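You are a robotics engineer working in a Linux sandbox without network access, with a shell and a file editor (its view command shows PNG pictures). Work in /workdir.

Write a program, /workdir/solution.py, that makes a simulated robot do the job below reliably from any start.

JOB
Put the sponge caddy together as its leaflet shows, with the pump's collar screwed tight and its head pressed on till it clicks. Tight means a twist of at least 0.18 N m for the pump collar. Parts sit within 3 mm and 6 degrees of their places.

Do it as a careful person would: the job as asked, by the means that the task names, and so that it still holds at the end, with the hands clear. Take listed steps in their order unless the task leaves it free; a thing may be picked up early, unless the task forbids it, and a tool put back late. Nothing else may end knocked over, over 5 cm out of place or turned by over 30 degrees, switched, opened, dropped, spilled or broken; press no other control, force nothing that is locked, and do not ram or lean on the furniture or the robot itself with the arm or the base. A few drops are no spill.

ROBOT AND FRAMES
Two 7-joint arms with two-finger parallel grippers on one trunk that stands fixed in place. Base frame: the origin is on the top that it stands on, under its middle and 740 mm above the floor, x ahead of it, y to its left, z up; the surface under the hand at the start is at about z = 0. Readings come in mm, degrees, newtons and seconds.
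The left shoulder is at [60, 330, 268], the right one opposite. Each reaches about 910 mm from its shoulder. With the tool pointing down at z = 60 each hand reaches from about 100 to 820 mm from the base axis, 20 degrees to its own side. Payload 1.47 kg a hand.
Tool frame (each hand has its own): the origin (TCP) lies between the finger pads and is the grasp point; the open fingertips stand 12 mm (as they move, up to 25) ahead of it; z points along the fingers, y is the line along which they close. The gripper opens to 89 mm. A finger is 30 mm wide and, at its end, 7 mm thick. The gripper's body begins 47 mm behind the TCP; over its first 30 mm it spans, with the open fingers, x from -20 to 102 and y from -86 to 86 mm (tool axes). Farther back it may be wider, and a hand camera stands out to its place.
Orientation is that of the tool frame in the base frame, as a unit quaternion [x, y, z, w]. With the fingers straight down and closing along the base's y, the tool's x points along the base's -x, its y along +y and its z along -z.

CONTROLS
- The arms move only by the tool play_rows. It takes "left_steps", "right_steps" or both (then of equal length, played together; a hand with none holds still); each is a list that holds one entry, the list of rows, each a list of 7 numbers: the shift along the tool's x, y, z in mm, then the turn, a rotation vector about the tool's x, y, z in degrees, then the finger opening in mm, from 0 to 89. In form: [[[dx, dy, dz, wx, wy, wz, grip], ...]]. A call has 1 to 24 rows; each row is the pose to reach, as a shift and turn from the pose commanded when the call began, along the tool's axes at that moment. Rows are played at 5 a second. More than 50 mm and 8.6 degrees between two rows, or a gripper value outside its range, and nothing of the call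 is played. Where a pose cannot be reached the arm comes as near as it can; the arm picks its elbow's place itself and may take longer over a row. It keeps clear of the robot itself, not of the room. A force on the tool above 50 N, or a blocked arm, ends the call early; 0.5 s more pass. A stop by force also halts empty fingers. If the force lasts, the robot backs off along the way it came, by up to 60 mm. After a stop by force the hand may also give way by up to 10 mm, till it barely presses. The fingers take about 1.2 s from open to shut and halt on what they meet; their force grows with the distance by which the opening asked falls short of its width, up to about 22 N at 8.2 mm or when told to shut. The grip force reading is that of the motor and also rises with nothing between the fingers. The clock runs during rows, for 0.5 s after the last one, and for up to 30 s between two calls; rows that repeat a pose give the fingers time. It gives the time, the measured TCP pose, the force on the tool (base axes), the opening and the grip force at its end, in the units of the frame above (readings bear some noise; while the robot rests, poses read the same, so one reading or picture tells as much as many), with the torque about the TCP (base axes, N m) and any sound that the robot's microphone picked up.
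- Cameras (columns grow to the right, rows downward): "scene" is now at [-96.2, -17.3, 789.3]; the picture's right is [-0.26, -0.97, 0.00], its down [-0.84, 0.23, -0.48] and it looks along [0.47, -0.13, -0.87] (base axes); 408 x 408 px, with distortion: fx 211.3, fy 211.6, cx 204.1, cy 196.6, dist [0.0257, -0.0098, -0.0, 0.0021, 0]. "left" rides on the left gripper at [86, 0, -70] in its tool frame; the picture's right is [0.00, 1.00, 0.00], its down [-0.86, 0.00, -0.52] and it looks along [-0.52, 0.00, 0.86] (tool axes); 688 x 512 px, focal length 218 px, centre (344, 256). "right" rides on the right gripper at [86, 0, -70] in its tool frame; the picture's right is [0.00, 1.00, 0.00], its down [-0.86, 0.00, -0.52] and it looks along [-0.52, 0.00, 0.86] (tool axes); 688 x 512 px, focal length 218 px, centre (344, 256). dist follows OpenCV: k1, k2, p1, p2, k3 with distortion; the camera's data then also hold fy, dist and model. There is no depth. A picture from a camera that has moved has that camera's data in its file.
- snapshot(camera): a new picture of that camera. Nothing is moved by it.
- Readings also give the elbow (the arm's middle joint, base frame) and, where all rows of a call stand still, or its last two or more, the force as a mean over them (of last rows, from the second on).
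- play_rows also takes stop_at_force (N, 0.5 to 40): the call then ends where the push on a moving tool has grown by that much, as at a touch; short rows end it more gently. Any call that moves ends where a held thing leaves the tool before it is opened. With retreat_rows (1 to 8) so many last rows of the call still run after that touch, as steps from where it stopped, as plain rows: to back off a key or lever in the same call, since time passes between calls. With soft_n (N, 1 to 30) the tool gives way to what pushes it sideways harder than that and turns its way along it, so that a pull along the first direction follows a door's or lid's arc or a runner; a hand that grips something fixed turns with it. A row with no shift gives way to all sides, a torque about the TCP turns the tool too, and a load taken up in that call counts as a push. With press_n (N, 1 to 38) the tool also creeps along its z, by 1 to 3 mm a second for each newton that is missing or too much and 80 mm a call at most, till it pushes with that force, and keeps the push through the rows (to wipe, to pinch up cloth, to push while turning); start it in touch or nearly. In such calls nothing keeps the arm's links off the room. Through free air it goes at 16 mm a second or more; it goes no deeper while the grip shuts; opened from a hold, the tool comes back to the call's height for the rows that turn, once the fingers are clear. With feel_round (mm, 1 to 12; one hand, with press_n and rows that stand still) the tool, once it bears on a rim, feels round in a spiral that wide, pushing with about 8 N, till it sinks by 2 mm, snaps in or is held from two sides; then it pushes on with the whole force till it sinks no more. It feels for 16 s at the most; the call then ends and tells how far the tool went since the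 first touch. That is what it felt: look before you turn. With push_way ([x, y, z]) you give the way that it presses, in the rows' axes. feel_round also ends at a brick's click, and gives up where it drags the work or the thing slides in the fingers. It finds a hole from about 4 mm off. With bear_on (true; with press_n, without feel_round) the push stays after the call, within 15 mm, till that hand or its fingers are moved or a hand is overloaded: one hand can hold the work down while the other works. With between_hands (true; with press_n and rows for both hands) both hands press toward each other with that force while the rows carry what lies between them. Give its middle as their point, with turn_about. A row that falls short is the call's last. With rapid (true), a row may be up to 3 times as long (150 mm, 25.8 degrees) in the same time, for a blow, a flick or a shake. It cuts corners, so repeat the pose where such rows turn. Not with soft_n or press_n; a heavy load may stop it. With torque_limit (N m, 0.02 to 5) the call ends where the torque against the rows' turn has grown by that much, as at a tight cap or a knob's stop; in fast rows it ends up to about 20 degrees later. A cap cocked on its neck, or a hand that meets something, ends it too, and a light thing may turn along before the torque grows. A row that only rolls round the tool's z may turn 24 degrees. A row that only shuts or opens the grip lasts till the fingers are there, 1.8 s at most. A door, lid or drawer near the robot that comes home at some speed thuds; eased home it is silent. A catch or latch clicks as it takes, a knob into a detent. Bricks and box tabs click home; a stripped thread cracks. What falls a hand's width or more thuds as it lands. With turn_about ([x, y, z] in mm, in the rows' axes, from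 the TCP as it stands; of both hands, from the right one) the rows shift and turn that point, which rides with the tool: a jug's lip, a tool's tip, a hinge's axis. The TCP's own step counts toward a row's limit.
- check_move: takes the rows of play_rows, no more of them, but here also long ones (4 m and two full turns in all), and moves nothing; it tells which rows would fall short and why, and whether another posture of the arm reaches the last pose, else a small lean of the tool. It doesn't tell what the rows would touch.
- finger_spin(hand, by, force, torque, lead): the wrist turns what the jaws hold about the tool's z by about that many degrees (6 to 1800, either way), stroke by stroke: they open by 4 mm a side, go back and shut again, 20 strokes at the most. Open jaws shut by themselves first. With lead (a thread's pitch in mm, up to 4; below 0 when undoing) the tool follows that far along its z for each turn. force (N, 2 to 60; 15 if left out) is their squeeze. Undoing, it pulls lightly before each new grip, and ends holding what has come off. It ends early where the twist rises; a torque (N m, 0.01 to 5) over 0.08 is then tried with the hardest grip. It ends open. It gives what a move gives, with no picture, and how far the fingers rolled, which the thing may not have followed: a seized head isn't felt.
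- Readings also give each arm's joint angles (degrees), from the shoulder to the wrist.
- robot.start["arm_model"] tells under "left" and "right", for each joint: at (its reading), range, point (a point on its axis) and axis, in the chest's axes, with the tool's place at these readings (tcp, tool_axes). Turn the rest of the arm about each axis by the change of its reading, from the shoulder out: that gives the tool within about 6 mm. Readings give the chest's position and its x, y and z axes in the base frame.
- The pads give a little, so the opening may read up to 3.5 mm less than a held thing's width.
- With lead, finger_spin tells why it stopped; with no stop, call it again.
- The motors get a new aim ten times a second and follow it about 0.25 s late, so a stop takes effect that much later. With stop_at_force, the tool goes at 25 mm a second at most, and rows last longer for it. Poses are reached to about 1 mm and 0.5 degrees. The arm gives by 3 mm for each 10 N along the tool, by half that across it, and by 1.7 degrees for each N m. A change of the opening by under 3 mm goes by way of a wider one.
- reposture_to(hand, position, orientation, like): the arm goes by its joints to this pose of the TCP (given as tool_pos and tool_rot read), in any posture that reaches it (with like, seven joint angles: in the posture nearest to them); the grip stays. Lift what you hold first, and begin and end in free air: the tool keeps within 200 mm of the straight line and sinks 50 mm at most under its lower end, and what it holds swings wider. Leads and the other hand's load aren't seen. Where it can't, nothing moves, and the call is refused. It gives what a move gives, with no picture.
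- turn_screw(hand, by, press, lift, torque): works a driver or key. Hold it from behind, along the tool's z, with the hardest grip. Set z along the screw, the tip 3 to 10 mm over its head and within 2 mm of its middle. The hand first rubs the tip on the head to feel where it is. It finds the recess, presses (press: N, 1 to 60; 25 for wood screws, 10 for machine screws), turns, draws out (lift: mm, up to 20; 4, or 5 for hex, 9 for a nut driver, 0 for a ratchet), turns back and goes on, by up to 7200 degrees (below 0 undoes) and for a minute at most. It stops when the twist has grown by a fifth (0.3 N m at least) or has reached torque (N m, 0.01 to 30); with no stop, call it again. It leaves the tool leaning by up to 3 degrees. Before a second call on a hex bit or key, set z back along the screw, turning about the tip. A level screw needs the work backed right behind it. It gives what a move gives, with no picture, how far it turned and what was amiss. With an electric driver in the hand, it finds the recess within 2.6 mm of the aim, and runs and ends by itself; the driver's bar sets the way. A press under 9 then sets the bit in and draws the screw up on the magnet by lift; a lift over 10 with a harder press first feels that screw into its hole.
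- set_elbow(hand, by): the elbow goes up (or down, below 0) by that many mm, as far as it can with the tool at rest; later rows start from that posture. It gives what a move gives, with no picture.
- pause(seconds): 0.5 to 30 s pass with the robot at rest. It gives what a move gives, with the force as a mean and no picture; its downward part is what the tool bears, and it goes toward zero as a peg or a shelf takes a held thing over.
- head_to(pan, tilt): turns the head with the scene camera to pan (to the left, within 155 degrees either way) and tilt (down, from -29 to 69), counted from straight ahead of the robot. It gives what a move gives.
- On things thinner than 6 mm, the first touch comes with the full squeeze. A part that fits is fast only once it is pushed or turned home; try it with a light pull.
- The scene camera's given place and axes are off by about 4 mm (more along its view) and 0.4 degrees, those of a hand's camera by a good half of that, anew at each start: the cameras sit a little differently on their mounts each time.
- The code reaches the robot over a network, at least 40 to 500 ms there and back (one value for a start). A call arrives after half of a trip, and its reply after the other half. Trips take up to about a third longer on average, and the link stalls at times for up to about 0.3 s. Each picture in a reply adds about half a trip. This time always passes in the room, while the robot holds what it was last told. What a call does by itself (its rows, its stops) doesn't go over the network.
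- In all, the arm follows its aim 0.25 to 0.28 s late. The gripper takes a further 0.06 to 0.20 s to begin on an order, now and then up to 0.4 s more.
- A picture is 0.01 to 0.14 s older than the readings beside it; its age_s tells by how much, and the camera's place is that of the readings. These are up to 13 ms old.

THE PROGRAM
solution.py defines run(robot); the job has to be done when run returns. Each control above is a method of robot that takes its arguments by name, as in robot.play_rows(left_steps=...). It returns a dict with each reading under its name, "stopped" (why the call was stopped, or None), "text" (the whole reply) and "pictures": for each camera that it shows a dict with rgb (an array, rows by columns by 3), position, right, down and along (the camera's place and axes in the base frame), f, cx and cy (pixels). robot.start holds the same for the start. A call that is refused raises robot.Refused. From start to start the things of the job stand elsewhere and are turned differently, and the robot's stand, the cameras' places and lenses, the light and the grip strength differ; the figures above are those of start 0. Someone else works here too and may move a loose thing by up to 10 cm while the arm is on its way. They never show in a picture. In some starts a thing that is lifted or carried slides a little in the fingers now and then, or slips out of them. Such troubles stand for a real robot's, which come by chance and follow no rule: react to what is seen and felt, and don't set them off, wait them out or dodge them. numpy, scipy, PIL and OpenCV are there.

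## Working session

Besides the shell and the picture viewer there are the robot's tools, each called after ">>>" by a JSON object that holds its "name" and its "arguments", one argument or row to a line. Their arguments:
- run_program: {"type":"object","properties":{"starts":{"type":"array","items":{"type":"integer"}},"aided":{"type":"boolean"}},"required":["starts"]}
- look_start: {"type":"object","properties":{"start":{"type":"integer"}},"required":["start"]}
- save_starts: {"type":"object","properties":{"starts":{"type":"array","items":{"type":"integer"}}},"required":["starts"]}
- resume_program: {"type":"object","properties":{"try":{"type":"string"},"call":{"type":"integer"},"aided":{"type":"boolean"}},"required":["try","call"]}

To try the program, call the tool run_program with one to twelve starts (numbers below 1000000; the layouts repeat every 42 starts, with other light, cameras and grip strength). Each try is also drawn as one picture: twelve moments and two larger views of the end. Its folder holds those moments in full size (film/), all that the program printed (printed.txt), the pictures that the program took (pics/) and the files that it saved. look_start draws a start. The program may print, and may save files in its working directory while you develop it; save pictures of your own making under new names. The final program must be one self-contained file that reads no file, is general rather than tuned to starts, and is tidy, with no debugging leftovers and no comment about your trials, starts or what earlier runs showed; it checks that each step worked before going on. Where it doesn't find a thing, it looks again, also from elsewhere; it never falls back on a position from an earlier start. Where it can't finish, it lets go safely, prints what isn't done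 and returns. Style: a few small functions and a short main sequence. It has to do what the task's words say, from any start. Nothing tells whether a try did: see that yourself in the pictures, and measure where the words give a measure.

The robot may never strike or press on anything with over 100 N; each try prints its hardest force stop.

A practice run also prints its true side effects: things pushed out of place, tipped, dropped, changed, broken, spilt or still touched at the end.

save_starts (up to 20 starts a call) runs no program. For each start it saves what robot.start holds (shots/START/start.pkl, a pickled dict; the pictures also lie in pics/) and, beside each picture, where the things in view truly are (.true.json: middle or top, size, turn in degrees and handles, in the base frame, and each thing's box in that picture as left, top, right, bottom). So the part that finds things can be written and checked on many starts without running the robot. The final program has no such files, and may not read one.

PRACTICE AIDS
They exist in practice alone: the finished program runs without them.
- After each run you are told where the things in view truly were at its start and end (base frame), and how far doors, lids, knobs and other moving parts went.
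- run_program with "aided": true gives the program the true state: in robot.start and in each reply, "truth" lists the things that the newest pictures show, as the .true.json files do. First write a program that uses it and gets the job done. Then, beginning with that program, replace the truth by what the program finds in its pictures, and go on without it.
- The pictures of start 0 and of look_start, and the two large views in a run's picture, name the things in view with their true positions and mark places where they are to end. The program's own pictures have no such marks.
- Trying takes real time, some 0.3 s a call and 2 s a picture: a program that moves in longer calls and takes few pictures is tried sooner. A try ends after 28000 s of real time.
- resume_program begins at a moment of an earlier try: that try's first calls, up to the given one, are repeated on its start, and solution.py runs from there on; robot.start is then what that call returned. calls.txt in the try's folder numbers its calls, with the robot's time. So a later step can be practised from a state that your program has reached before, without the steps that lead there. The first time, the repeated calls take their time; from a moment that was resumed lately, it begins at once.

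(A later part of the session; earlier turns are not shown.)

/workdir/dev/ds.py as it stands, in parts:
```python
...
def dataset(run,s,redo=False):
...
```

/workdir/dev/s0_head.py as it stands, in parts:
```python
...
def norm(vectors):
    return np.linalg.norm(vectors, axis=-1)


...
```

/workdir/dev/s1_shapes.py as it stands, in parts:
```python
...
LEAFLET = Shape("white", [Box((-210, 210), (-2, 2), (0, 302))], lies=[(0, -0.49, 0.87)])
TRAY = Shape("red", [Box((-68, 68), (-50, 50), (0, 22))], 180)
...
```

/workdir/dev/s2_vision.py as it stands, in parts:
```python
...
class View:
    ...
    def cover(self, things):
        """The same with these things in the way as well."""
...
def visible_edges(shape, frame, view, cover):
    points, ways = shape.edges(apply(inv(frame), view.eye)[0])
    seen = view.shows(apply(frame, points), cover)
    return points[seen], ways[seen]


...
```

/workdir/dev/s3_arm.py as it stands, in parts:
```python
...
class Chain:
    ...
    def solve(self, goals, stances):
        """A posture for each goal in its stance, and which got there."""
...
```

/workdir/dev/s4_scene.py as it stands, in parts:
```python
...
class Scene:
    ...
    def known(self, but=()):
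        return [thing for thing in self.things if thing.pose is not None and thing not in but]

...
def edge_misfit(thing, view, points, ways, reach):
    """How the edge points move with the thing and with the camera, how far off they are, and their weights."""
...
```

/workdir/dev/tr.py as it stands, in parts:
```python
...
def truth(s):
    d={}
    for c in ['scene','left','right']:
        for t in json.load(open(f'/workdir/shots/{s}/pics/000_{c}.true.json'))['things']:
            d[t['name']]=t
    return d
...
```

```bash
cd /workdir/dev; cat s7_job.py s8_main.py
```

```text
# ---------------------------------------------------------------- handling the parts

IN_HAND = np.array([3, 0.5, 3, 0.6, 4, 0.8])  # how a thing can shift in the fingers, along and about the tool's axes
FREE = np.full(6, 2.0)
ABOVE = 20 * UP  # from where the hand first looks at a seat's entry
SPARE_AREA = Box((-300, 175), (-320, 335), (-1, 1))  # on the mat: where parts may be set aside


@dataclass
class Seat:
    """Where a thing goes: poses in the frame of its parent, or of the table, and the shifts from which it enters."""
    parent: Thing
    places: np.ndarray
    entries: list
    push: float = 4

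    @property
    def origin(self):
        return self.parent.pose if self.parent else np.eye(4)

    def frames(self, shape):
        return np.vstack([shape.twins(self.origin @ place) for place in self.places])

    def nearest(self, thing):
        frames = [thing.shape.twin(self.origin @ place, thing.pose) for place in self.places]
        return min(frames, key=lambda frame: sum(apart(frame, thing.pose)))

    def shifts(self):
        return np.array(self.entries) @ self.origin[:3, :3].T


@dataclass
class Transfer:
    grip: Grip
    take: Way
    leave: Way

    @property
    def cost(self):
        return self.grip.cost + self.take.cost + self.leave.cost + 0.3 * self.take.arm.parked


class Fitter(Cell):
    """Picks parts up and puts them in their seats."""
    errand = None  # the seat that the held thing is bound for

    def loose(self, but=None):
        """The parts that may be set aside."""
        return [thing for thing in self.scene.known([but])
                if thing.pinches and not thing.fitted and thing.name not in (*HOLDERS, "base")]

    def leave_ways(self, planner, arm, grip, thing, seat):
        """Ways to set the thing in the seat with this grip.

        It costs more to see little of the seat's owner, or to leave a thing turned otherwise than the base."""
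        frames, shifts = seat.frames(thing.shape), seat.shifts()[::-1]
        cargo = apply(shifted(frames[:, None], [0 * UP, shifts[0] / 2, *shifts]), thing.shape.hull)
        own = bits(self.things["base"].family() + [seat.parent]) if seat.parent else 0
        blockers = merged(planner.terrain.meets(cargo, 2, -1)) & ~own
        ways = planner.grip_ways(arm, grip, frames, [*shifts, shifts[-1] + ABOVE], blockers)
        for way in ways:
            if seat.parent:
                seen = arm.camera.takes_in(way.tools[-1], apply(seat.origin, seat.parent.shape.hull))
                way.cost += 20 * max(0, 0.3 - seen)
            elif thing.shape.period == 360 and len(frames) > 1:
                way.cost += abs(yaw_of(inv(self.things["base"].pose) @ way.tools[0] @ inv(grip.tool))) / 120
        return sorted(ways, key=lambda way: way.cost)

    def transfer(self, thing, seat):
        """The best way to take the thing to the seat in one grip, if there is any."""
        planner, best = self.planner(thing.family(), self.loose(thing)), None
        for grip in thing.grips:
            if best and best.cost < grip.cost + 1.2:
                break
            for arm in self.arms if grip.firm or not seat.parent else ():
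                takes = planner.grip_ways(arm, grip, thing.shape.twins(thing.pose), [40 * UP])
                leaves = takes and self.leave_ways(planner, arm, grip, thing, seat)
                if leaves and not (best and best.cost < Transfer(grip, takes[0], leaves[0]).cost):
                    best = Transfer(grip, takes[0], leaves[0])
        return best

    def free_seats(self, thing, avoid):
        """Roomy places on the table, away from the points to avoid, for each way in which the thing can stay there."""
        taken = (self.scene.heights(self.scene.known([thing])).ravel() > 0) | ~SPARE_AREA.holds(self.scene.on_mat)
        taken[cells_of(avoid)] = True
        room = CELL * cv2.distanceTransform(np.uint8(~taken).reshape(CELLS), cv2.DIST_L2, 5).ravel()
        room -= norm(thing.shape.size[:2] if thing.shape.period else thing.shape.size[:1]) / 2
        reaches = np.array([norm((FLOOR - arm.chain.shoulder)[:, :2]) for arm in self.arms])
        merit = np.minimum(room, 50) - 0.2 * np.sum(np.abs(reaches - reaches.clip(280, 600)), 0)
        merit -= 0.02 * norm(FLOOR - thing.middle) + 9e3 * (room < 8)
        spots = []
        for _ in range(4):
            spots.append(FLOOR[merit.argmax()])
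            merit[norm(FLOOR - spots[-1]) < 60] -= 100
        if thing.name in HOLDERS:
            holder, height = self.things[HOLDERS[thing.name][0]], HOLDERS[thing.name][1]
            yield Seat(holder, [pose(height * UP)], [(holder.shape.high[2] - height + 4) * UP])
        for rest in thing.shape.rests[thing.name in HOLDERS:]:
            yaws = np.arange(0, thing.shape.period or 1 if rest[2, 2] > 0.99 else 360, 30)
            centred = shifted(rest, -apply(rest, thing.shape.middle)[0] * (1, 1, 0))
            yield Seat(None, (pose(np.array(spots)[:, None], yaws) @ centred).reshape(-1, 4, 4), [8 * UP], 3)

    def advance(self, thing, seat):
        """Takes the thing to its seat, or does one thing that has to come first; tells whether it is there."""
        holder = next((arm for arm in self.arms if arm.load), None)
        if holder and self.setbacks % 3 != 2:
            self.put(holder, self.errand)
        elif holder:
            self.set_down(holder)
        elif (plan := self.transfer(thing, seat)) and not self.worth_relaying(thing, plan):
            self.carry_out(thing, seat, plan)
        else:
            self.set_aside(thing, NOWHERE)
        return thing.fitted

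    def worth_relaying(self, thing, plan):
        """Whether the thing is better set down in the open first and gripped anew."""
        if plan.cost < 4 or thing.moves or thing.name in HOLDERS or thing.shape is BASE:
            return False
        relay = self.transfer(thing, next(self.free_seats(thing, NOWHERE)))
        return relay is not None and relay.cost < plan.cost - 1

    def set_aside(self, thing, avoid, depth=0):
        print("set aside", thing.name)  # dbg
        for seat in self.free_seats(thing, avoid):
            plan = self.transfer(thing, seat)
            if plan:
                return self.carry_out(thing, seat, plan, depth)
        raise Failed(f"no hand can get hold of the {thing.name}")

    def carry_out(self, thing, seat, plan, depth=0):
        print("plan", thing.name, plan.take.arm.name, f"grip {plan.grip.cost:.1f} cost {plan.cost:.1f}", *[(round(np.degrees(np.arccos(-w.tools[0][2, 2].clip(-1, 1)))), w.postures[0].round().astype(int).tolist(), w.blockers) for w in (plan.take, plan.leave)])  # dbg
        cargo = apply(plan.leave.tools[[0, 3]] @ inv(plan.grip.tool), thing.shape.hull).reshape(-1, 3)
        if self.make_room([plan.take, plan.leave], cargo, depth) and self.take(thing, plan):
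            self.errand = seat
            self.put(plan.take.arm, seat)

    def make_room(self, ways, cargo=NOWHERE, depth=0):
        """Tells whether the ways are free; if not, sets one thing aside that is in them."""
        blockers = [thing for thing in self.loose() if any(way.blockers & thing.bit for way in ways)]
        if blockers and depth > 2:
            raise Failed(f"the {blockers[0].name} is in the way")
        if blockers:
            points = np.vstack([cargo, *[apply(way.tools, np.vstack(hand_points(70))).reshape(-1, 3) for way in ways]])
            self.set_aside(blockers[0], points[points[:, 2] < 130], depth + 1)
        return not blockers

    def reach_for(self, thing, way, opening, alone=True):
        """Looks at the thing from just behind the grip and brings the fingers round it; false if it has moved."""
        arm, expected = way.arm, thing.pose
        self.travel(arm, way.postures[2], alone)
        arm.grip(opening)
        if not self.scene.track(thing, [arm.picture()], 3 * FLAT):
            raise Missing(thing, "is no longer where it was")
        distance, angle = apart(expected, thing.pose)
        if distance > 4 or angle > 5:
            return False
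        goal, behind = thing.pose @ inv(expected) @ way.tools[[0, 2]]
        arm.move(behind, goal @ pose((0, 0, -0.5 * BACK_OFF)), hold=0)
        if not arm.glide(goal, step=5, stop_at_force=5) or apart(arm.tool, goal)[0] > 3:
            arm.move(behind)
            raise Failed(f"the fingers met something at the {thing.name}")
        return True

    def take(self, thing, plan):
        arm = plan.take.arm
        if not self.reach_for(thing, plan.take, plan.grip.opening):
            return False
        arm.grip(0)
        print("gripped", thing.name, arm.width, arm.force)  # dbg
        if not max(plan.grip.width - 4, 1) < arm.width < plan.grip.width + 3:
            self.withdraw(arm, plan.grip.opening)
            raise Failed(f"the fingers did not get hold of the {thing.name}")
        arm.load = thing
        return True

    @staticmethod
    def withdraw(arm, opening):
        arm.load = None
        arm.grip(opening)
        arm.move(arm.tool @ pose((0, 0, -BACK_OFF)), step=15)

    def look_at_caddy(self, views, part):
        """Measures the base, and the part if it is one that stands in it."""
        base = self.things["base"]
        if not any(self.scene.track(base, views, spread * FLAT) for spread in (2, 8)):
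            raise Missing(base, "is no longer where it was")
        if part is not base:
            self.scene.track(part, views, FLAT)

    def line_up(self, arm, seat):
        """Looks at the held thing and its seat; gives the pose of the tool that has the thing in the seat."""
        thing, views = arm.load, [arm.picture()]
        if seat.parent in self.things["base"].family():
            self.look_at_caddy(views, seat.parent)
        elif seat.parent:
            self.scene.track(seat.parent, views, 2 * FLAT)
        if not any(self.scene.track(thing, views, scale * IN_HAND, arm.tool[:3, :3]) for scale in (1, 3)):
            print(f"the {thing.name} is hard to see in the fingers")
        return seat.nearest(thing) @ inv(thing.pose) @ arm.tool

    def insert(self, arm, seat):
        """Brings the held thing from above its entry home, feeling for the way in; tells whether it got there."""
        shifts, home = seat.shifts(), self.line_up(arm, seat)
        for last, shift in zip([shifts[0] + ABOVE, *shifts], shifts):
            if not arm.glide(shifted(home, last), shifted(home, shift), step=5, stop_at_force=5):
                print("stopped before entry", (arm.tool - home)[:3, 3].round(1), arm.force)  # dbg
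                return False
            home = self.line_up(arm, seat)
        outward = unit(shifts[-1])
        arm.glide(shifted(home, shifts[-1]))
        for feel in (2, 3, 0):
            arm.glide(shifted(home, -outward * (0.5 + 0.5 * seat.push)), step=4, stop_at_force=seat.push)
            left = (arm.tool - home)[:3, 3] @ outward
            print("insert", arm.load.name, (arm.tool - home)[:3, 3].round(1), arm.force, arm.stopped, arm.heard)  # dbg
            if left < 1.8 or not feel or not seat.parent:
                return left < 1.8
            arm.play(arm.aim[None], press_n=5, feel_round=feel, push_way=(-outward @ arm.aim[:3, :3]).tolist())
            print("felt", (arm.tool - home)[:3, 3].round(1), arm.force, arm.stopped, arm.text[:600])  # dbg
            home = shifted(arm.tool, -outward * ((arm.tool - home)[:3, 3] @ outward))

    def put(self, arm, seat):
        """Sets the held thing in the seat, lets go and looks at it."""
        thing = arm.load
        grip = Grip(inv(thing.pose) @ arm.tool, arm.width, 0, True)
        ways = self.leave_ways(self.planner(), arm, grip, thing, seat)
        if not ways:
            raise Failed(f"the {thing.name} cannot be set there with this grip")
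        self.travel(arm, ways[0].postures[-1])
        for _ in range(3):
            if self.insert(arm, seat):
                break
            above = shifted(seat.nearest(thing) @ inv(thing.pose) @ arm.tool, seat.shifts()[0])
            arm.move(above, shifted(above, ABOVE), step=10)
        else:
            raise Failed(f"the {thing.name} does not go in")
        arm.ease()
        self.withdraw(arm, grip.opening)
        thing.place(seat.nearest(thing))
        thing.moves += 1
        views = [arm.picture()]
        if seat.parent in self.things["base"].family():
            self.inspect(thing, seat, views)

    def inspect(self, thing, seat, views):
        """Counts the thing as fitted if the views show it in its seat."""
        self.look_at_caddy(views, seat.parent)
        thing.place(seat.nearest(thing))
        seated = thing.pose
        if not any(self.scene.track(thing, views, scale * FREE) for scale in (1, 3)):
            raise Missing(thing, "is not seen in its seat")
        if norm(thing.middle - apply(seated, thing.shape.middle))[0] > 2.5 or apart(seated, thing.pose)[1] > 4.5:
            raise Failed(f"the {thing.name} does not sit right")
        thing.pose, thing.fitted = seated, True
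        seat.parent.contents += (thing,)

    def set_down(self, arm):
        """Gets rid of what the hand holds, on the first free seat that it reaches."""
        grip = Grip(inv(arm.load.pose) @ arm.tool, arm.width, 0, True)
        for seat in self.free_seats(arm.load, NOWHERE):
            if self.leave_ways(self.planner(), arm, grip, arm.load, seat):
                return self.put(arm, seat)
        raise Failed(f"there is no place to set the {arm.load.name} down")

    def persist(self, action):
        """Repeats an action until it tells that it is done, looking for what has gone missing in between."""
        self.setbacks = 0
        for _ in range(30):
            try:
                for thing in self.things.values():
                    if thing.lost:
                        self.find(thing)
                if action():
                    return
            except Failed as trouble:
                self.setbacks += 1
                if self.setbacks > 7:
                    raise
                print(f"{trouble}; trying again")
        raise Failed("the work does not get on")


# ---------------------------------------------------------------- the job

LEAFLET_STEPS = {  # for each part: what it goes into, its place there, the shifts to line it up at, and the push (N)
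    "pan": ("base", (0, -22, 5.8), [(0, -89, 50), (0, -89, 0.8)], 4),
    "grid": ("base", (0, 0, 21.5), [36 * UP], 4),
    "divider": ("base", (22, 0, 25), [32 * UP], 4),
    "flask": ("base", (-81.5, 0, 8), [30 * UP], 4),
    "pump": ("flask", (0, 0, 22), [95 * UP, 36 * UP], 4),
    "collar": ("pump", (0, 0, 83), [54 * UP, 30 * UP], 4),
    "head": ("pump", (0, 0, 119.7), [16 * UP], 22),
    "pot": ("base", (81.5, 0, 8), [30 * UP], 4),
    "brush": ("pot", (0, 0, 3), [49 * UP], 4),
    "rail": ("base", (0, 40.6, 5), [34 * UP], 4)}
STEADYING = [Grip(pose((0, 0, 68), rot=downward(0, -tilt)) @ pose((0, 0, -8)), 56, abs(tilt - 55) / 10, True)
             for tilt in (55, 65, 48)]  # on the flask, from its side, with the camera under the hand
SITE = np.vstack([lattice(span(120, 20), span(56, 14), [3]), lattice(span(48, 16), np.arange(-185, -60, 15), [3])])
SCREWING = Grip(pose((0, 0, 27), rot=downward(0)), 34, 0, True)  # on the collar


class Assembler(Fitter):
    """Follows the leaflet."""
    site = None

    def seat(self, name):
        parent, place, entries, push = LEAFLET_STEPS[name]
        return Seat(self.things[parent], [pose(place)], entries, push)

    def seat_cost(self, thing, seat):
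        """How awkward it is to set the thing in its seat."""
        planner, best = self.planner([thing], self.loose(thing)), np.inf
        for grip, arm in product(thing.grips, self.arms):
            if grip.firm and grip.cost < min(best - 0.5, 3):
                best = min([best] + [grip.cost + way.cost - IN_THE_WAY * way.blockers.bit_count()
                                     for way in self.leave_ways(planner, arm, grip, thing, seat)])
        return best

    def site_cost(self, site):
        """How awkward the worst step is with the base at this pose, found by going through the steps in thought."""
        kept, costs = {thing: dict(vars(thing)) for thing in self.things.values()}, []
        self.things["base"].pose = site
        for name in LEAFLET_STEPS:
            thing, seat = self.things[name], self.seat(name)
            costs.append(self.seat_cost(thing, seat))
            thing.pose, thing.fitted = seat.nearest(thing), True
            seat.parent.contents += (thing,)
            if name == "collar":
                costs.append(self.screwing_ways(self.things["flask"].pose, thing.pose)[0] - 3)
            if max(costs) == np.inf:
                break
        for thing, state in kept.items():
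            vars(thing).update(state)
        print("site", site[:2, 3].round(), yaw_of(site).round(), np.round(costs, 1))  # dbg
        return max(costs)

    def sites(self):
        """Other poses for the base with room for its drawer: within both arms' reach, free and near ones first."""
        base = self.things["base"]
        sites = (self.scene.mat @ pose(lattice(span(120, 20), span(220, 20), [0])[:, None], np.arange(0, 360, 20))).reshape(-1, 4, 4)
        marks = Terrain(self.scene, [base]).meets(apply(sites, SITE), 10, 0)
        sites, marks = (values[marks & ~bits(self.loose()) == 0] for values in (sites, marks))
        reaches = norm(apply(sites, [(-81, 0, 0), (0, -230, 0), (81, 0, 0)])[:, None, :, :2]
                       - np.array([arm.chain.shoulder[None, :2] for arm in self.arms]))
        beyond = np.abs(reaches - reaches.clip(270, 640))
        costs = (beyond[..., 0].sum(1) + beyond[..., 1:].min(1).sum(1)) / 40 + [int(mark).bit_count() for mark in marks]
        costs += norm((sites - base.pose)[:, :3, 3]) / 200 + np.abs(yaw_of(inv(base.pose) @ sites)) / 150
        for _ in range(min(len(sites), 12)):
            best = sites[costs.argmin()]
            yield best
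            costs += 2 * (norm(apply(sites, (100, 0, 0)) - apply(best, (100, 0, 0)))[:, 0] < 50)

    def choose_site(self):
        """A seat for the base if the job cannot be done well where it stands."""
        base = self.things["base"]
        best, cost = None, self.site_cost(base.pose) - 1
        for site in self.sites() if cost > 2 else ():
            seat = Seat(None, site[None], [8 * UP], 4)
            plan = self.transfer(base, seat)
            if plan and (new_cost := self.site_cost(site)) < cost:
                best, cost = seat, new_cost
            if cost < 2:
                break
        return best

    def site_base(self):
        """Moves the base if that is needed; tells whether it stands well."""
        base = self.things["base"]
        self.site = self.site or self.choose_site()
        if self.site and apart(base.pose, self.site.places[0])[0] + apart(base.pose, self.site.places[0])[1] > 12:
            self.advance(base, self.site)
            return False
        return True

    def screwing_ways(self, flask, collar):
        """The best pair of ways: one hand to steady the flask at its pose, the other to turn the collar at its pose."""
        planner, pairs = self.planner([self.things[name] for name in ("flask", "pump", "collar")], self.loose()), []
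        holds = [(way.cost + grip.cost, way) for grip in STEADYING for arm in self.arms
                 for way in planner.grip_ways(arm, grip, FLASK.twins(flask), [0 * UP])]
        for cost, hold in sorted(holds, key=lambda entry: entry[0]):
            if pairs and cost > min(pairs, key=lambda entry: entry[0])[0] - 0.5:
                break
            arm = self.other(hold.arm)
            facing = np.degrees(np.arctan2(*hold.tools[0, 1::-1, 2]))
            tools = pose(collar[:3, 3], facing + np.array([0, -15, 15])) @ SCREWING.tool
            lines = tools[:, None] @ pose([(0, 0, -back) for back in (0, 35, BACK_OFF, 0, 0)], np.array([0, 0, 0, 35, -35]))
            planner.idle[arm] = whole_arm(hold.arm, hold.postures[0])
            turns = planner.ways(arm, lines, merged(planner.terrain.meets_hand(lines, SCREWING.opening)))
            pairs += [(cost + turn.cost + 0.3 * turn.choice, hold, turn) for turn in turns]
        return min(pairs, key=lambda entry: entry[0], default=(np.inf, None, None))

    def tighten(self):
        """Screws the collar down while the other hand keeps the flask from turning; tells whether it is tight."""
        flask, collar = self.things["flask"], self.things["collar"]
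        cost, hold, turn = self.screwing_ways(flask.pose, collar.pose)
        if not hold:
            raise Failed("the two hands do not both get to the flask")
        print("screw", round(cost, 1), hold.arm.name, hold.postures[0].round(), turn.postures[0].round(), hold.blockers)  # dbg
        if not self.make_room([hold, turn]) or not self.reach_for(flask, hold, STEADYING[0].opening):
            return False
        hold.arm.grip(0)
        self.reach_for(collar, turn, SCREWING.opening, alone=False)
        reply = turn.arm.robot.finger_spin(hand=turn.arm.name, by=900, force=30, torque=0.3, lead=3)
        print(reply["text"][:1500], list(reply))
        turn.arm.note(reply)
        self.withdraw(turn.arm, SCREWING.opening)
        self.park(turn.arm)
        self.withdraw(hold.arm, STEADYING[0].opening)
        collar.pose = shifted(collar.pose, -6 * UP)
        return True


def run(robot):
    cell = Assembler(robot)
    cell.take_stock()
    cell.persist(cell.site_base)
    for name in LEAFLET_STEPS:
        print("=====", name)  # dbg
        try:
            cell.persist(lambda: cell.advance(cell.things[name], cell.seat(name)))
            if name == "collar":
                cell.persist(cell.tighten)
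        except Failed as trouble:
            print("NOT DONE", name, trouble)
            return
    for arm in cell.arms:
        cell.park(arm)
```

```bash
cd /workdir/dev; for f in ed.py rec.py dv.py ds.py t16.py off.py fake.py offall.sh pr.sh mk.sh tr.py; do echo "#### $f"; cat $f; done; ls ..; ls ../tries 2>/dev/null | tail -5
```

```text
#### ed.py
def sub(f,a,b,n=1):
    f='/workdir/dev/'+f;s=open(f).read(); assert a in s,(f,a); open(f,'w').write(s.replace(a,b,n))
def cut(f,a,b,new):
    """replace from the start of a up to the start of b (or the end)"""
    f='/workdir/dev/'+f;s=open(f).read();i=s.index(a);j=s.index(b,i) if b else len(s);open(f,'w').write(s[:i]+new+s[j:])
#### rec.py


# ---- dev recorder
import pickle as _pk
_N=[0];_LOG=[]
_picture=Arm.picture
def _pic(self):
    v=_picture(self);_N[0]+=1;v.number=_N[0]
    _pk.dump(dict(stated=v.stated,opening=v.opening,hand=self.name,focal=v.focal,centre=v.centre,mount=self.camera.mount,shade=self.camera.table_shade,rgb=cv2.imencode('.png',v.rgb)[1]),open(f'v{_N[0]:03d}.pkl','wb'))
    return v
Arm.picture=_pic
def _state(sc): return dict(poses={t.name:(t.pose,t.fitted) for t in sc.things},errors={a.name:a.camera.error.copy() for a in sc.arms},doubt=sc.doubt.copy(),mat=sc.mat,loads={a.name:a.load and a.load.name for a in sc.arms})
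def _wrap(name):
    inner=getattr(Scene,name)
    def outer(self,thing,views,*a,**k):
        e=dict(kind=name,thing=thing.name,views=[v.number for v in views],args=a,before=_state(self))
        print(f'[{len(_LOG)}]',end='')
        e['result']=inner(self,thing,views,*a,**k);e['after']=_state(self);_LOG.append(e)
        _pk.dump(e,open(f'e{len(_LOG)-1:03d}.pkl','wb'))
        return e['result']
    setattr(Scene,name,outer)
_wrap('track');_wrap('search')
#### dv.py
"""dev: load modules into one namespace + helpers"""
import json,glob,pickle,sys,time,os
for f in sorted(glob.glob('/workdir/dev/s[0-9]_*.py')): exec(compile(open(f).read(),f,'exec'))
np.set_printoptions(precision=2,suppress=True,linewidth=170)
from cam import load,save,grid as mosaic
import tr
_c={}
def cams(s):
    st=tr.start(s)
    return {h:Camera(st['pictures'][h],pose(st[h+'_tool_pos'],rot=Rotation.from_quat(st[h+'_tool_rot']).as_matrix())) for h in('left','right')}
def getview(run,name,cm,opening=89):
    v=View(load(glob.glob(f'/workdir/runs/{run:03d}_*')[0]+'/pics/'+name),cm[name.split('_')[1]],opening);v.name=name;return v
NAMES={'base':'caddy base','pan':'drip pan','grid':'drain grid','divider':'sponge divider','flask':'soap flask','pump':'pump unit','collar':'pump collar','head':'pump head','pot':'brush pot','brush':'knob brush','rail':'rail bow','rail block':'long drilled block','divider block':'slotted block','pump stand':'turned pump stand'}
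def shape_of(n): return globals()[n.upper().replace(' ','_')]
def true_poses(s):
    t=tr.truth(s%42);out={}
    for n,m in NAMES.items():
        if m in t:
            x=t[m];f=pose(x['centre'],x['yaw'])@pose(-shape_of(n).middle);f[2,3]=x['foot_top_z'][0];out[n]=f
    return out
class T_:
    def __init__(s,shape,pose): s.shape,s.pose=shape,pose
def edges_of(sh,f,v,others=()):
    P,W=sh.edges(apply(inv(f),v.eye)[0]);P,W=apply(f,P),W@f[:3,:3].T;ok=v.shows(P,v.cover([T_(*o) for o in others]));return P[ok],W[ok]
def overlay(v,items,centre,half,n=480,others=(),gain=1.2):
    c=v.project(np.array(centre,float))[0];r=half*v.focal/((np.array(centre)-v.eye)@v.frame[:3,2]);k=n/(2*r)
    M=np.array([[k,0,n/2-k*c[0]],[0,k,n/2-k*c[1]]])
    im=cv2.warpAffine(v.rgb,M,(n,n),flags=cv2.INTER_CUBIC);im=(255*np.clip(im/255*gain,0,1)**0.7).astype(np.uint8)
    for sh,f in items:
        P,N=edges_of(sh,f,v,others)
        for p in (v.project(P)-c)*k+n/2: cv2.circle(im,(int(p[0]*8),int(p[1]*8)),8,(255,0,255),-1,cv2.LINE_AA,3)
    return im[::-1,::-1].copy()
def room(s):
    t=tr.truth(s%42);s%=42
    if s==37: return pose((262,-5,0),45)
    tray={0:(205,250),3:(205,250),5:(205,100),27:(305,250),35:(255,250)}.get(s) or t['scrap tray']['centre'][:2]
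    return pose((tray[0]+85,tray[1]-395,0))
def run_dir(run,s): return glob.glob(f'/workdir/runs/{run:03d}_start{s}')[0]
def run_start(run,s):
    d=run_dir(run,s);st=tr.start(s if os.path.exists(f'/workdir/shots/{s}') else s%42)
    return st
def survey_views(run,s,count=8):
    d=run_dir(run,s);cm=cams(s)
    fs=[f[:-4] for f in sorted(glob.glob(d+'/pics/*.png')) if '000_' not in f and 'scene' not in f][:count]
    return cm,[View(load(f),cm[f.split('_')[-1]],89) for f in fs]
class A_:
    def __init__(s,st,name,cam): s.name,s.camera,s.chain,s.load=name,cam,Chain(st,name),None
def offline_scene(run,s):
    cm,views=survey_views(run,s);st=tr.start(s)
    things=make_things();sc=Scene([A_(st,h,cm[h]) for h in cm],list(things.values()),room(s))
    return sc,things,views
def err(th,T):
    f=th.shape.twin(th.pose,T);return np.append((f-T)[:3,3],yaw_of(inv(T)@f)).round(1)

def rdir(run,s=None): return sorted(glob.glob(f'/workdir/runs/{run:03d}_start{"*" if s is None else s}'))[0]
def loadview(d,n,errors):
    r=pickle.load(open(f'{d}/v{n:03d}.pkl','rb'));c=Camera.__new__(Camera);c.mount,c.table_shade,c.error=r['mount'],r['shade'],errors[r['hand']].copy()
    F=r['stated'];v=View(dict(position=F[:3,3],right=F[:3,0],down=F[:3,1],along=F[:3,2],f=r['focal'],cx=r['centre'][0]+.5,cy=r['centre'][1]+.5,rgb=cv2.imdecode(r['rgb'],1)),c,r['opening']);v.hand=r['hand'];v.number=n
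    return v
def event(run,k,s=None,when='after'):
    """-> entry, scene (with state), things, views"""
    d=rdir(run,s);e=pickle.load(open(f'{d}/e{k:03d}.pkl','rb'));st=e[when];s=int(d.split('start')[-1])
    views=[loadview(d,n,st['errors']) for n in e['views']];cm=cams(s%42)
    for v in views: cm[v.hand]=v.camera
    for v in views: v.camera=cm[v.hand]
    for h in cm: cm[h].error=st['errors'][h].copy()
    things=make_things();sc=Scene([A_(tr.start(s%42),h,cm[h]) for h in cm],list(things.values()),st['mat']);sc.doubt=st['doubt']
    for n,(p,f) in st['poses'].items():
        if n in things: things[n].pose,things[n].fitted=p,f
    return e,sc,things,views
def show(run,ks,s=None,n=520,half=None,when='after',cols=3,gain=1.2):
    ims=[]
    for k in ks:
        e,sc,th,vs=event(run,k,s,when);t=th[e['thing']]
        im=overlay(vs[-1],[(t.shape,t.pose)],t.middle,half or norm(t.shape.size)*0.62,n,[(o.shape,o.pose) for o in sc.known([t])],gain)
        cv2.putText(im,f"{k} {t.name}",(5,20),0,0.6,(255,255,0),2);ims.append(im)
    while len(ims)%cols: ims.append(ims[0]*0)
    cv2.imwrite('/workdir/dev/a.png',np.vstack([np.hstack(ims[i:i+cols]) for i in range(0,len(ims),cols)])[...,::-1])
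#### ds.py
from dv import *
def dataset(run,s,redo=False):
    d=rdir(run,s);e,sc,th,_=event(run,12,s);cm={a.name:a.camera for a in sc.arms}
    V=[loadview(d,k,e['after']['errors']) for k in range(1,len(glob.glob(d+'/v*.pkl'))+1)]
    for v in V: v.camera=cm[v.hand]
    f=f'/workdir/dev/ds_{run}_{s}.pkl'
    if os.path.exists(f):
        P,E=pickle.load(open(f,'rb'))
        for n in P: th[n].pose=P[n]
        for h in E: cm[h].error=E[h]
    else:
        for n,p in true_poses(s).items(): th[n].pose=p
    return sc,th,V,f
def store(sc,f): pickle.dump(({t.name:t.pose for t in sc.known()},{a.name:a.camera.error for a in sc.arms}),open(f,'wb'))
def best_views(t,V,n):
    c=[(norm(v.eye-t.middle),v) for v in V if np.all(np.abs(v.project(t.middle)[0]-(344,200))<(220,150)) and (t.middle-v.eye)@v.frame[:3,2]>30]
    return [v for d,v in sorted(c,key=lambda x:x[0])[:n]]
if __name__=='__main__':
    s=int(sys.argv[1]);sc,th,V,f=dataset(24,s)
    L=[t for t in sc.known() if t.shape not in (LEAFLET,TRAY)]
    for _ in range(2):
        sc.forget();sc.measure(V[::2],L)
        for v in V: v.kept={}
    print(s,[(a.name,a.camera.error,sum(v.hand==a.name for v in V)) for a in sc.arms]);T=true_poses(s)
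    print({t.name:err(t,T[t.name]).tolist() for t in L if t.name in T});store(sc,f)
#### t16.py
from ds import *
sc,th,V,f=dataset(24,int(sys.argv[1]));ims=[]
for a in sys.argv[2:]:
    n,*o=a.split(':');t=th[n];c=t.middle if len(o)<2 else apply(t.pose,eval(o[1]))[0]
    for v in best_views(t,V,4):
        ims.append(overlay(v,[(t.shape,t.pose)],c,float(o[0]) if o else norm(t.shape.size)*0.55,480,[(x.shape,x.pose) for x in sc.known([t])],1.6))
cv2.imwrite('a.png',np.vstack([np.hstack(ims[i:i+4]) for i in range(0,len(ims),4)])[...,::-1])
#### off.py
"""whole job on the kinematic stand-in with perfect sight"""
import os
os.environ['OMP_NUM_THREADS']=os.environ['OPENBLAS_NUM_THREADS']='1'
import dv
from fake import *
import io,contextlib,traceback
class F2(Fake):
    want=30
    def play_rows(s,**kw):
        r=super().play_rows(**kw)
        for h in s.w:
            if s.w[h]==0: s.w[h]=s.held.setdefault(h,s.want)
            elif h+'_steps' in kw: s.held.pop(h,None)
        r=s.reply()
        if 'torque_limit' in kw: 
            for h in s.w: r[h+'_wrist_torque']=np.array([0,0,0.4])
        return r
    def finger_spin(s,**k): return dict(s.reply(),text='')
    def pause(s,**k): return s.reply()
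Scene.track=lambda *a,**k: True
Arm.picture=lambda s: None
_take=Fitter.take
def take(self,thing,plan): self.left.robot.want=plan.grip.width;return _take(self,thing,plan)
Fitter.take=take
def layout(s):
    TP=true_poses(s);M=room(s)
    TP.setdefault('pan',M@pose((-170,-230,0),30))
    for p,(h,z) in HOLDERS.items(): TP.setdefault(h,shifted(TP[p],-z*UP))
    c=[(t['centre'],t['yaw']) for cam in('scene','left','right') for t in json.load(open(f'/workdir/shots/{s}/pics/000_{cam}.true.json'))['things'] if t['name']=='leaflet' and apply(inv(M),t['centre'])[0,1]<300]
    c=pose((*c[0][0][:2],0),c[0][1]) if c else M@pose((292,0,0),-90)
    TP['leaflet']=c@pose((0,-92,0))@LEAFLET.rests[1];TP['tray']=M@pose((-85,395,0))
    return TP
def stock(self):
    for n,f in layout(self.left.robot.s).items(): self.things[n].pose=f
Cell.take_stock=stock
def one(s,verbose=False):
    f=F2(s);f.s=s;f.held={};buf=io.StringIO();t=time.time();res='ok'
    try:
        with contextlib.redirect_stdout(buf): run(f)
    except Failed as e: res='FAILED '+str(e)
    except Exception: res='CRASH '+' | '.join(l.strip() for l in traceback.format_exc().split('\n') if l.startswith('  File') or 'Error' in l)[-260:]
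    L=buf.getvalue().split('\n');open(f'/tmp/off_{s}.txt','w').write(buf.getvalue())
    if verbose: print('\n'.join(l for l in L if l.strip() and not l.startswith(('    settle','gripped','insert'))))
    step='';ev=['SITES%d'%sum(l.startswith('site') for l in L)]+['MOVED']*any(l.startswith('plan base') for l in L)
    for l in L:
        if l.startswith('====='): step=l[6:]
        elif l.startswith('set aside'): ev.append(f'{step}>{l[10:]}')
        elif 'LIMIT' in l: ev.append(step+':LIMIT')
        elif 'trying again' in l: ev.append(step+':'+l[:-14][-28:])
        elif 'not done' in l.lower(): res=l
    costs=[float(l.split('cost ')[1].split()[0]) for l in L if l.startswith('plan')]
    print(s,res,step if res!='ok' else '',f'{time.time()-t:.0f}s',f.n,'maxcost',max(costs,default=0),list(dict.fromkeys(ev))[:8],flush=True)
if __name__=='__main__':
    v='-v' in sys.argv
    for s in [int(a) for a in sys.argv[1:] if a!='-v']: one(s,v)
#### fake.py
"""kinematic stand-in for the robot, for planner tests"""
from dv import *
class Fake:
    class Refused(Exception): pass
    def __init__(s,n,verbose=False):
        s.start=tr.start(n);s.ch={h:Chain(s.start,h) for h in('left','right')};s.q={h:np.array(s.start[h+'_joint angles']) for h in s.ch};s.w={h:89. for h in s.ch};s.n=0;s.v=verbose
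    def reply(s):
        r={'stopped':None,'text':''};s.n+=1
        for h in s.ch:
            T=s.ch[h].forward(s.q[h])[2]
            r.update({h+'_tool_pos':T[:3,3],h+'_tool_rot':Rotation.from_matrix(T[:3,:3]).as_quat(),h+'_joint angles':s.q[h],h+'_gripper_width':s.w[h],h+'_contact_force':np.zeros(3),h+'_wrist_torque':np.zeros(3)})
        return r
    def reposture_to(s,hand,position,orientation,like):
        if s.v: print('  swing',hand,np.round(position),np.round(like))
        s.q[hand]=np.array(like);return s.reply()
    def play_rows(s,**kw):
        h='left' if 'left_steps' in kw else 'right';c=s.ch[h];T=c.forward(s.q[h])[2]
        for r in kw[h+'_steps'][0]:
            s.q[h]=c.approach(s.q[h][None],(T@pose(r[:3],rot=rotation(r[3:6])))[None],4)[0][0];s.w[h]=r[6]
            if (s.q[h]<c.limits[0]).any() or (s.q[h]>c.limits[1]).any(): print('  !!LIMIT',h,s.q[h].round())
        return s.reply()
    def snapshot(s,camera): 
        p=dict(s.start['pictures'][camera]);F=s.ch[camera].forward(s.q[camera])[2]@cams(0)[camera].mount
        p.update(position=F[:3,3],right=F[:3,0],down=F[:3,1],along=F[:3,2]);return {'pictures':{camera:p}}
#### offall.sh
cd /workdir/dev; L=${@:-$(seq 0 41)}; echo $L | xargs -n 3 -P 2 python3 off.py | sort -n | cut -c1-230
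#### pr.sh
cat /workdir/runs/$1_start${2:-*}/printed.txt | grep -v '^$' | grep -v '^\(left_\|right_\|chest\|head \|time_s\)' | sed 's/stopped in row \([0-9]*\) ([a-z]* hand): the force on the tool changed.*/FORCE/' | cut -c1-${3:-150}
#### mk.sh
cd /workdir/dev; cat s[0-9]_*.py $@ > ../solution.py
#### tr.py
import json,glob,pickle
def truth(s):
    d={}
    for c in ['scene','left','right']:
        for t in json.load(open(f'/workdir/shots/{s}/pics/000_{c}.true.json'))['things']:
            d[t['name']]=t
    return d
def start(s): return pickle.load(open(f'/workdir/shots/{s}/start.pkl','rb'))
dev
pics
runs
shots
solution.py
start0
```

```bash
cd /workdir/dev; cat p5.py; python3 -c "
import tr
for n,t in tr.truth(9).items(): print(n,t['size'],t['foot_top_z'],{k:v for k,v in t.items() if k not in('name','size','foot_top_z','centre','yaw','box','picture_box')})
" | cut -c1-260
cat > t17.py <<'E'
"""per-view residual camera turn"""
from ds import *
s=int(sys.argv[1]);sc,th,V,f=dataset(24,s)
L=[t for t in sc.known() if t.shape not in (LEAFLET,TRAY)]
for v in V:
    A=np.diag([1/3**2]*3+[1/1**2]*3);b=np.zeros(6);n=0
    for t in L:
        if norm(t.middle-v.eye)>450: continue
        P,W=visible_edges(t.shape,t.pose,v,v.cover(sc.known([t])))
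        if len(P)>10:
            S,o,w=edge_misfit(t,v,P,W,2.5);S=S[:,6:];A+=S.T@(S*w[:,None]);b+=S.T@(w*o);n+=len(P)
    x=np.linalg.solve(A,b);print(v.number,v.hand[0],n,x,end='\n' if v.number%2==0 else ' | ')
E
python3 t17.py 9
```

```text
def run(robot):
    cell = Cell(robot);cell.take_stock()
    jobs=[]
    for name in ("base","pan","grid","divider","flask","pump","collar","head","pot","brush","rail"):
        th=cell.things[name];planner=cell.planner()
        for k in range(7):
            cams=[]
            target=th.middle+(35*UP if name in("pump","rail") else 0)
            for d,el,daz,roll in product((95,125,160),((40,62)[k%2],52,72),(0,20,-20),(0,180,90,-90)):
                d+=0.3*th.shape.size.max()
                az=np.radians(k*51.4+daz);out=np.array([np.cos(az)*np.cos(np.radians(el)),np.sin(az)*np.cos(np.radians(el)),np.sin(np.radians(el))])
                right=unit(np.cross(-out,UP));R=np.column_stack([right,np.cross(-out,right),-out])@spin(UP,roll)@spin((1,0,0),-15)
                cams.append(pose(target+d*out,rot=R))
            cams=np.array(cams);ways=[]
            for arm in cell.arms:
                tools=(cams@inv(arm.camera.mount))[:,None]
                bad=(tools[:,0,2,2]>-0.5)*ROOM
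                ways+=planner.ways(arm,tools,merged(planner.terrain.meets_hand(tools,89,near=False))|bad)
            ways=[w for w in ways if w.cost<1.6]
            if ways: jobs.append(min(ways,key=lambda w:w.cost+w.choice/30))
    print(len(jobs))
    for arm in cell.arms:
        mine=[w for w in jobs if w.arm is arm]
        while mine:
            w=min(mine,key=lambda w:norm(w.postures[0]-arm.posture));mine=[m for m in mine if m is not w]
            try: cell.travel(arm,w.postures[0]);arm.picture()
            except Failed as e: print(e)
caddy base [228.0, 102.0, 54.0] [0.0, 54.0] {'tilt': 0}
drip pan [88.0, 113.0, 21.0] [0.0, 21.0] {'tilt': 0}
drain grid [84.0, 70.0, 32.0] [0.0, 32.0] {'tilt': 0}
sponge divider [4.0, 80.0, 50.0] [5.0, 55.0] {'tilt': 0}
soap flask [52.0, 52.0, 112.0] [0.0, 112.0] {'tilt': 0}
pump unit [26.0, 26.0, 132.0] [10.0, 142.0] {'tilt': 0}
brush pot [52.0, 52.0, 48.0] [0.0, 48.0] {'tilt': 0}
knob brush [41.0, 41.0, 80.0] [0.0, 80.0] {'tilt': 0}
rail bow [207.0, 14.0, 142.0] [4.0, 146.0] {'tilt': 1}
pump collar [34.0, 34.0, 19.0] [0.0, 19.0] {'tilt': 0}
pump head [54.0, 27.0, 21.0] [0.0, 21.0] {'tilt': 0}
turned pump stand [60.0, 60.0, 100.0] [0.0, 100.0] {'tilt': 0}
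scrap tray [135.0, 100.0, 22.0] [0.0, 22.0] {'tilt': 0}
slotted block [48.0, 60.0, 22.0] [0.0, 22.0] {'tilt': 0}
long drilled block [240.0, 60.0, 34.0] [0.0, 34.0] {'tilt': 0}
leaflet [420.0, 193.0, 265.0] [0.0, 265.0] {'tilt': 0}
1 r 947 [-0.33  0.18 -0.27  0.03  0.03 -0.  ] | 2 r 1059 [-0.08  0.29 -0.57  0.04  0.01  0.02]
3 r 2051 [-0.01 -0.02 -0.14 -0.02  0.02  0.02] | 4 r 2124 [ 0.64 -0.17 -0.13 -0.04 -0.07 -0.01]
5 r 2140 [-0.39  0.24  0.05  0.03  0.07  0.01] | 6 r 1964 [ 0.03  0.08 -0.11 -0.01  0.01  0.  ]
7 r 1073 [-0.55 -0.35 -0.37 -0.07  0.12  0.05] | 8 r 1660 [ 1.03 -0.36  0.28 -0.01 -0.1  -0.08]
9 l 1054 [ 0.   -0.14 -0.09 -0.07  0.01 -0.01] | 10 l 445 [ 0.11 -0.04 -0.07 -0.01 -0.    0.  ]
11 l 482 [ 0.15 -0.16 -0.26 -0.1   0.02 -0.02] | 12 l 333 [ 0.08 -0.13 -0.16 -0.05  0.01 -0.02]
13 l 263 [ 0.06  0.22 -0.03  0.11  0.02 -0.02] | 14 l 138 [ 0.88 -0.72  0.17 -0.32 -0.41 -0.01]
15 l 158 [-0.65  0.05 -0.36 -0.05  0.33  0.04] | 16 l 776 [-0.02  0.08 -0.48 -0.01  0.05  0.06]
17 l 842 [-0.05 -0.07 -0.18 -0.03  0.04  0.01] | 18 l 1187 [ 0.04  0.24 -0.08  0.06 -0.01 -0.  ]
19 l 1165 [ 0.19 -0.    0.01 -0.02 -0.03  0.  ] | 20 l 642 [-0.11  0.19 -0.23  0.04  0.06  0.03]
21 l 205 [-0.23  0.23 -0.18  0.04  0.1   0.02] | 22 l 576 [ 0.11  0.06  0.03 -0.01 -0.03 -0.01]
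23 l 134 [-0.03  0.09  0.19  0.11  0.01  0.02] | 24 l 453 [-0.06  0.18 -0.08  0.06  0.01  0.  ]
25 l 749 [ 0.15 -0.02 -0.14 -0.   -0.02 -0.02] | 26 l 1704 [-0.05 -0.02 -0.17 -0.03  0.03 -0.01]
27 l 475 [ 0.12  0.08 -0.14  0.01 -0.02 -0.02] | 28 l 2070 [ 0.03  0.   -0.05 -0.02  0.01 -0.01]
29 l 897 [-0.04  0.24 -0.62  0.11  0.07  0.04] | 30 l 613 [-0.5  -0.09 -0.33 -0.08  0.24  0.07]
31 l 1360 [-0.02 -0.16 -0.06 -0.    0.01  0.01] | 32 l 838 [-0.02  0.19 -0.09  0.04  0.01 -0.01]
33 l 821 [-0.07  0.11 -0.09  0.03  0.04  0.01] | 34 l 1560 [ 0.14 -0.01 -0.06 -0.02 -0.01 -0.04]
35 l 1166 [ 0.13  0.05  0.03 -0.   -0.03 -0.02] | 36 l 1876 [ 0.13  0.14 -0.05  0.   -0.02 -0.03]
37 l 1122 [-0.17 -0.31  0.38 -0.02  0.07  0.05] | 38 l 576 [ 0.1   0.07  0.04 -0.02 -0.   -0.04]
39 r 1996 [-0.07 -0.03  0.01 -0.03 -0.    0.01] | 40 r 1820 [-0.01 -0.1  -0.02 -0.04 -0.   -0.03]
41 r 1050 [ 0.07  0.14 -0.08  0.01 -0.03 -0.03] | 42 r 602 [-0.02 -0.13 -0.09 -0.08 -0.03 -0.01]
43 r 1613 [ 0.11 -0.11 -0.01 -0.03 -0.03 -0.01] | 44 r 1498 [ 0.22 -0.08  0.04 -0.02 -0.02 -0.  ]
45 r 1107 [-0.06 -0.02  0.02 -0.02  0.01  0.02] | 46 r 967 [ 0.01 -0.15  0.09 -0.05  0.01 -0.04]
47 r 1390 [-0.02 -0.29  0.05 -0.06  0.   -0.01] | 48 r 1731 [ 0.2  -0.2  -0.08 -0.04 -0.01 -0.04]
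49 r 1720 [ 0.02  0.01  0.07  0.02 -0.   -0.02] | 50 r 1167 [ 0.14 -0.24  0.18 -0.06 -0.03 -0.04]
51 r 1426 [-0.05  0.07 -0.04  0.02 -0.01 -0.04] | 52 r 1403 [-0.11  0.16  0.16  0.06  0.03 -0.02]
53 r 757 [ 0.11  0.24 -0.15  0.03 -0.03 -0.05] | 54 r 1237 [-0.01 -0.06 -0.01 -0.01 -0.02  0.  ]
55 r 1034 [-0.08  0.05 -0.03 -0.01 -0.01 -0.05] | 56 r 393 [-0.04 -0.2   0.38 -0.06  0.06  0.  ]
57 r 917 [ 0.07  0.02  0.02  0.01 -0.02 -0.03] | 58 r 1604 [ 0.14  0.09 -0.02  0.01 -0.02 -0.03]
59 r 1727 [ 0.05 -0.05  0.03  0.   -0.01 -0.01] | 60 r 402 [-0.78  0.06 -0.91 -0.08  0.2   0.07]
61 r 842 [ 0.08 -0.05  0.13  0.   -0.03 -0.03] | 62 r 1469 [ 0.13 -0.14 -0.06 -0.05 -0.01  0.03]
63 r 1607 [-0.16 -0.03  0.07 -0.02  0.01  0.02] | 64 r 1241 [-0.07 -0.02  0.11 -0.02  0.01 -0.  ]
65 r 1137 [ 0.02  0.05 -0.2  -0.   -0.01 -0.04] | 66 r 1350 [ 0.06 -0.19  0.01 -0.03 -0.01 -0.01]
67 r 1480 [ 0.1   0.   -0.03  0.   -0.    0.01] | 68 r 1429 [ 0.22 -0.16 -0.   -0.02 -0.06 -0.01]
69 r 873 [ 0.07 -0.22 -0.13 -0.13 -0.03 -0.06] | 70 r 1751 [-0.13  0.03 -0.05  0.    0.01 -0.  ]
71 r 1179 [ 0.19  0.2  -0.37  0.09 -0.05  0.  ] | 72 r 1088 [-0.25 -0.    0.17 -0.01  0.04  0.01]
73 r 239 [-0.46 -0.28  0.4  -0.03  0.23  0.11] | 74 r 744 [ 0.06  0.06  0.01  0.01 -0.02 -0.01]
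75 r 884 [ 0.17 -0.11  0.02  0.02 -0.03 -0.03] | 76 r 689 [-0.1  -0.02  0.05  0.01  0.03 -0.01]
77 r 367 [ 0.22 -1.07 -0.48 -0.46 -0.11 -0.11] | 78 r 477 [-0.48  0.08 -0.27  0.03  0.2   0.06]
79 r 380 [-0.12  0.11  0.12  0.05  0.02  0.12] | 80 r 788 [ 0.02 -0.07  0.02 -0.01  0.01 -0.01]
81 r 1038 [ 0.08  0.27  0.27  0.09 -0.03 -0.01] | 82 r 543 [ 0.24 -0.08  0.15  0.02 -0.05 -0.03]
83 r 1046 [ 0.06  0.15 -0.11  0.06 -0.    0.  ] | 84 r 1454 [ 0.08  0.09  0.24  0.05 -0.   -0.06]
85 r 1332 [-0.01  0.02  0.09  0.01 -0.01  0.  ] | 
```

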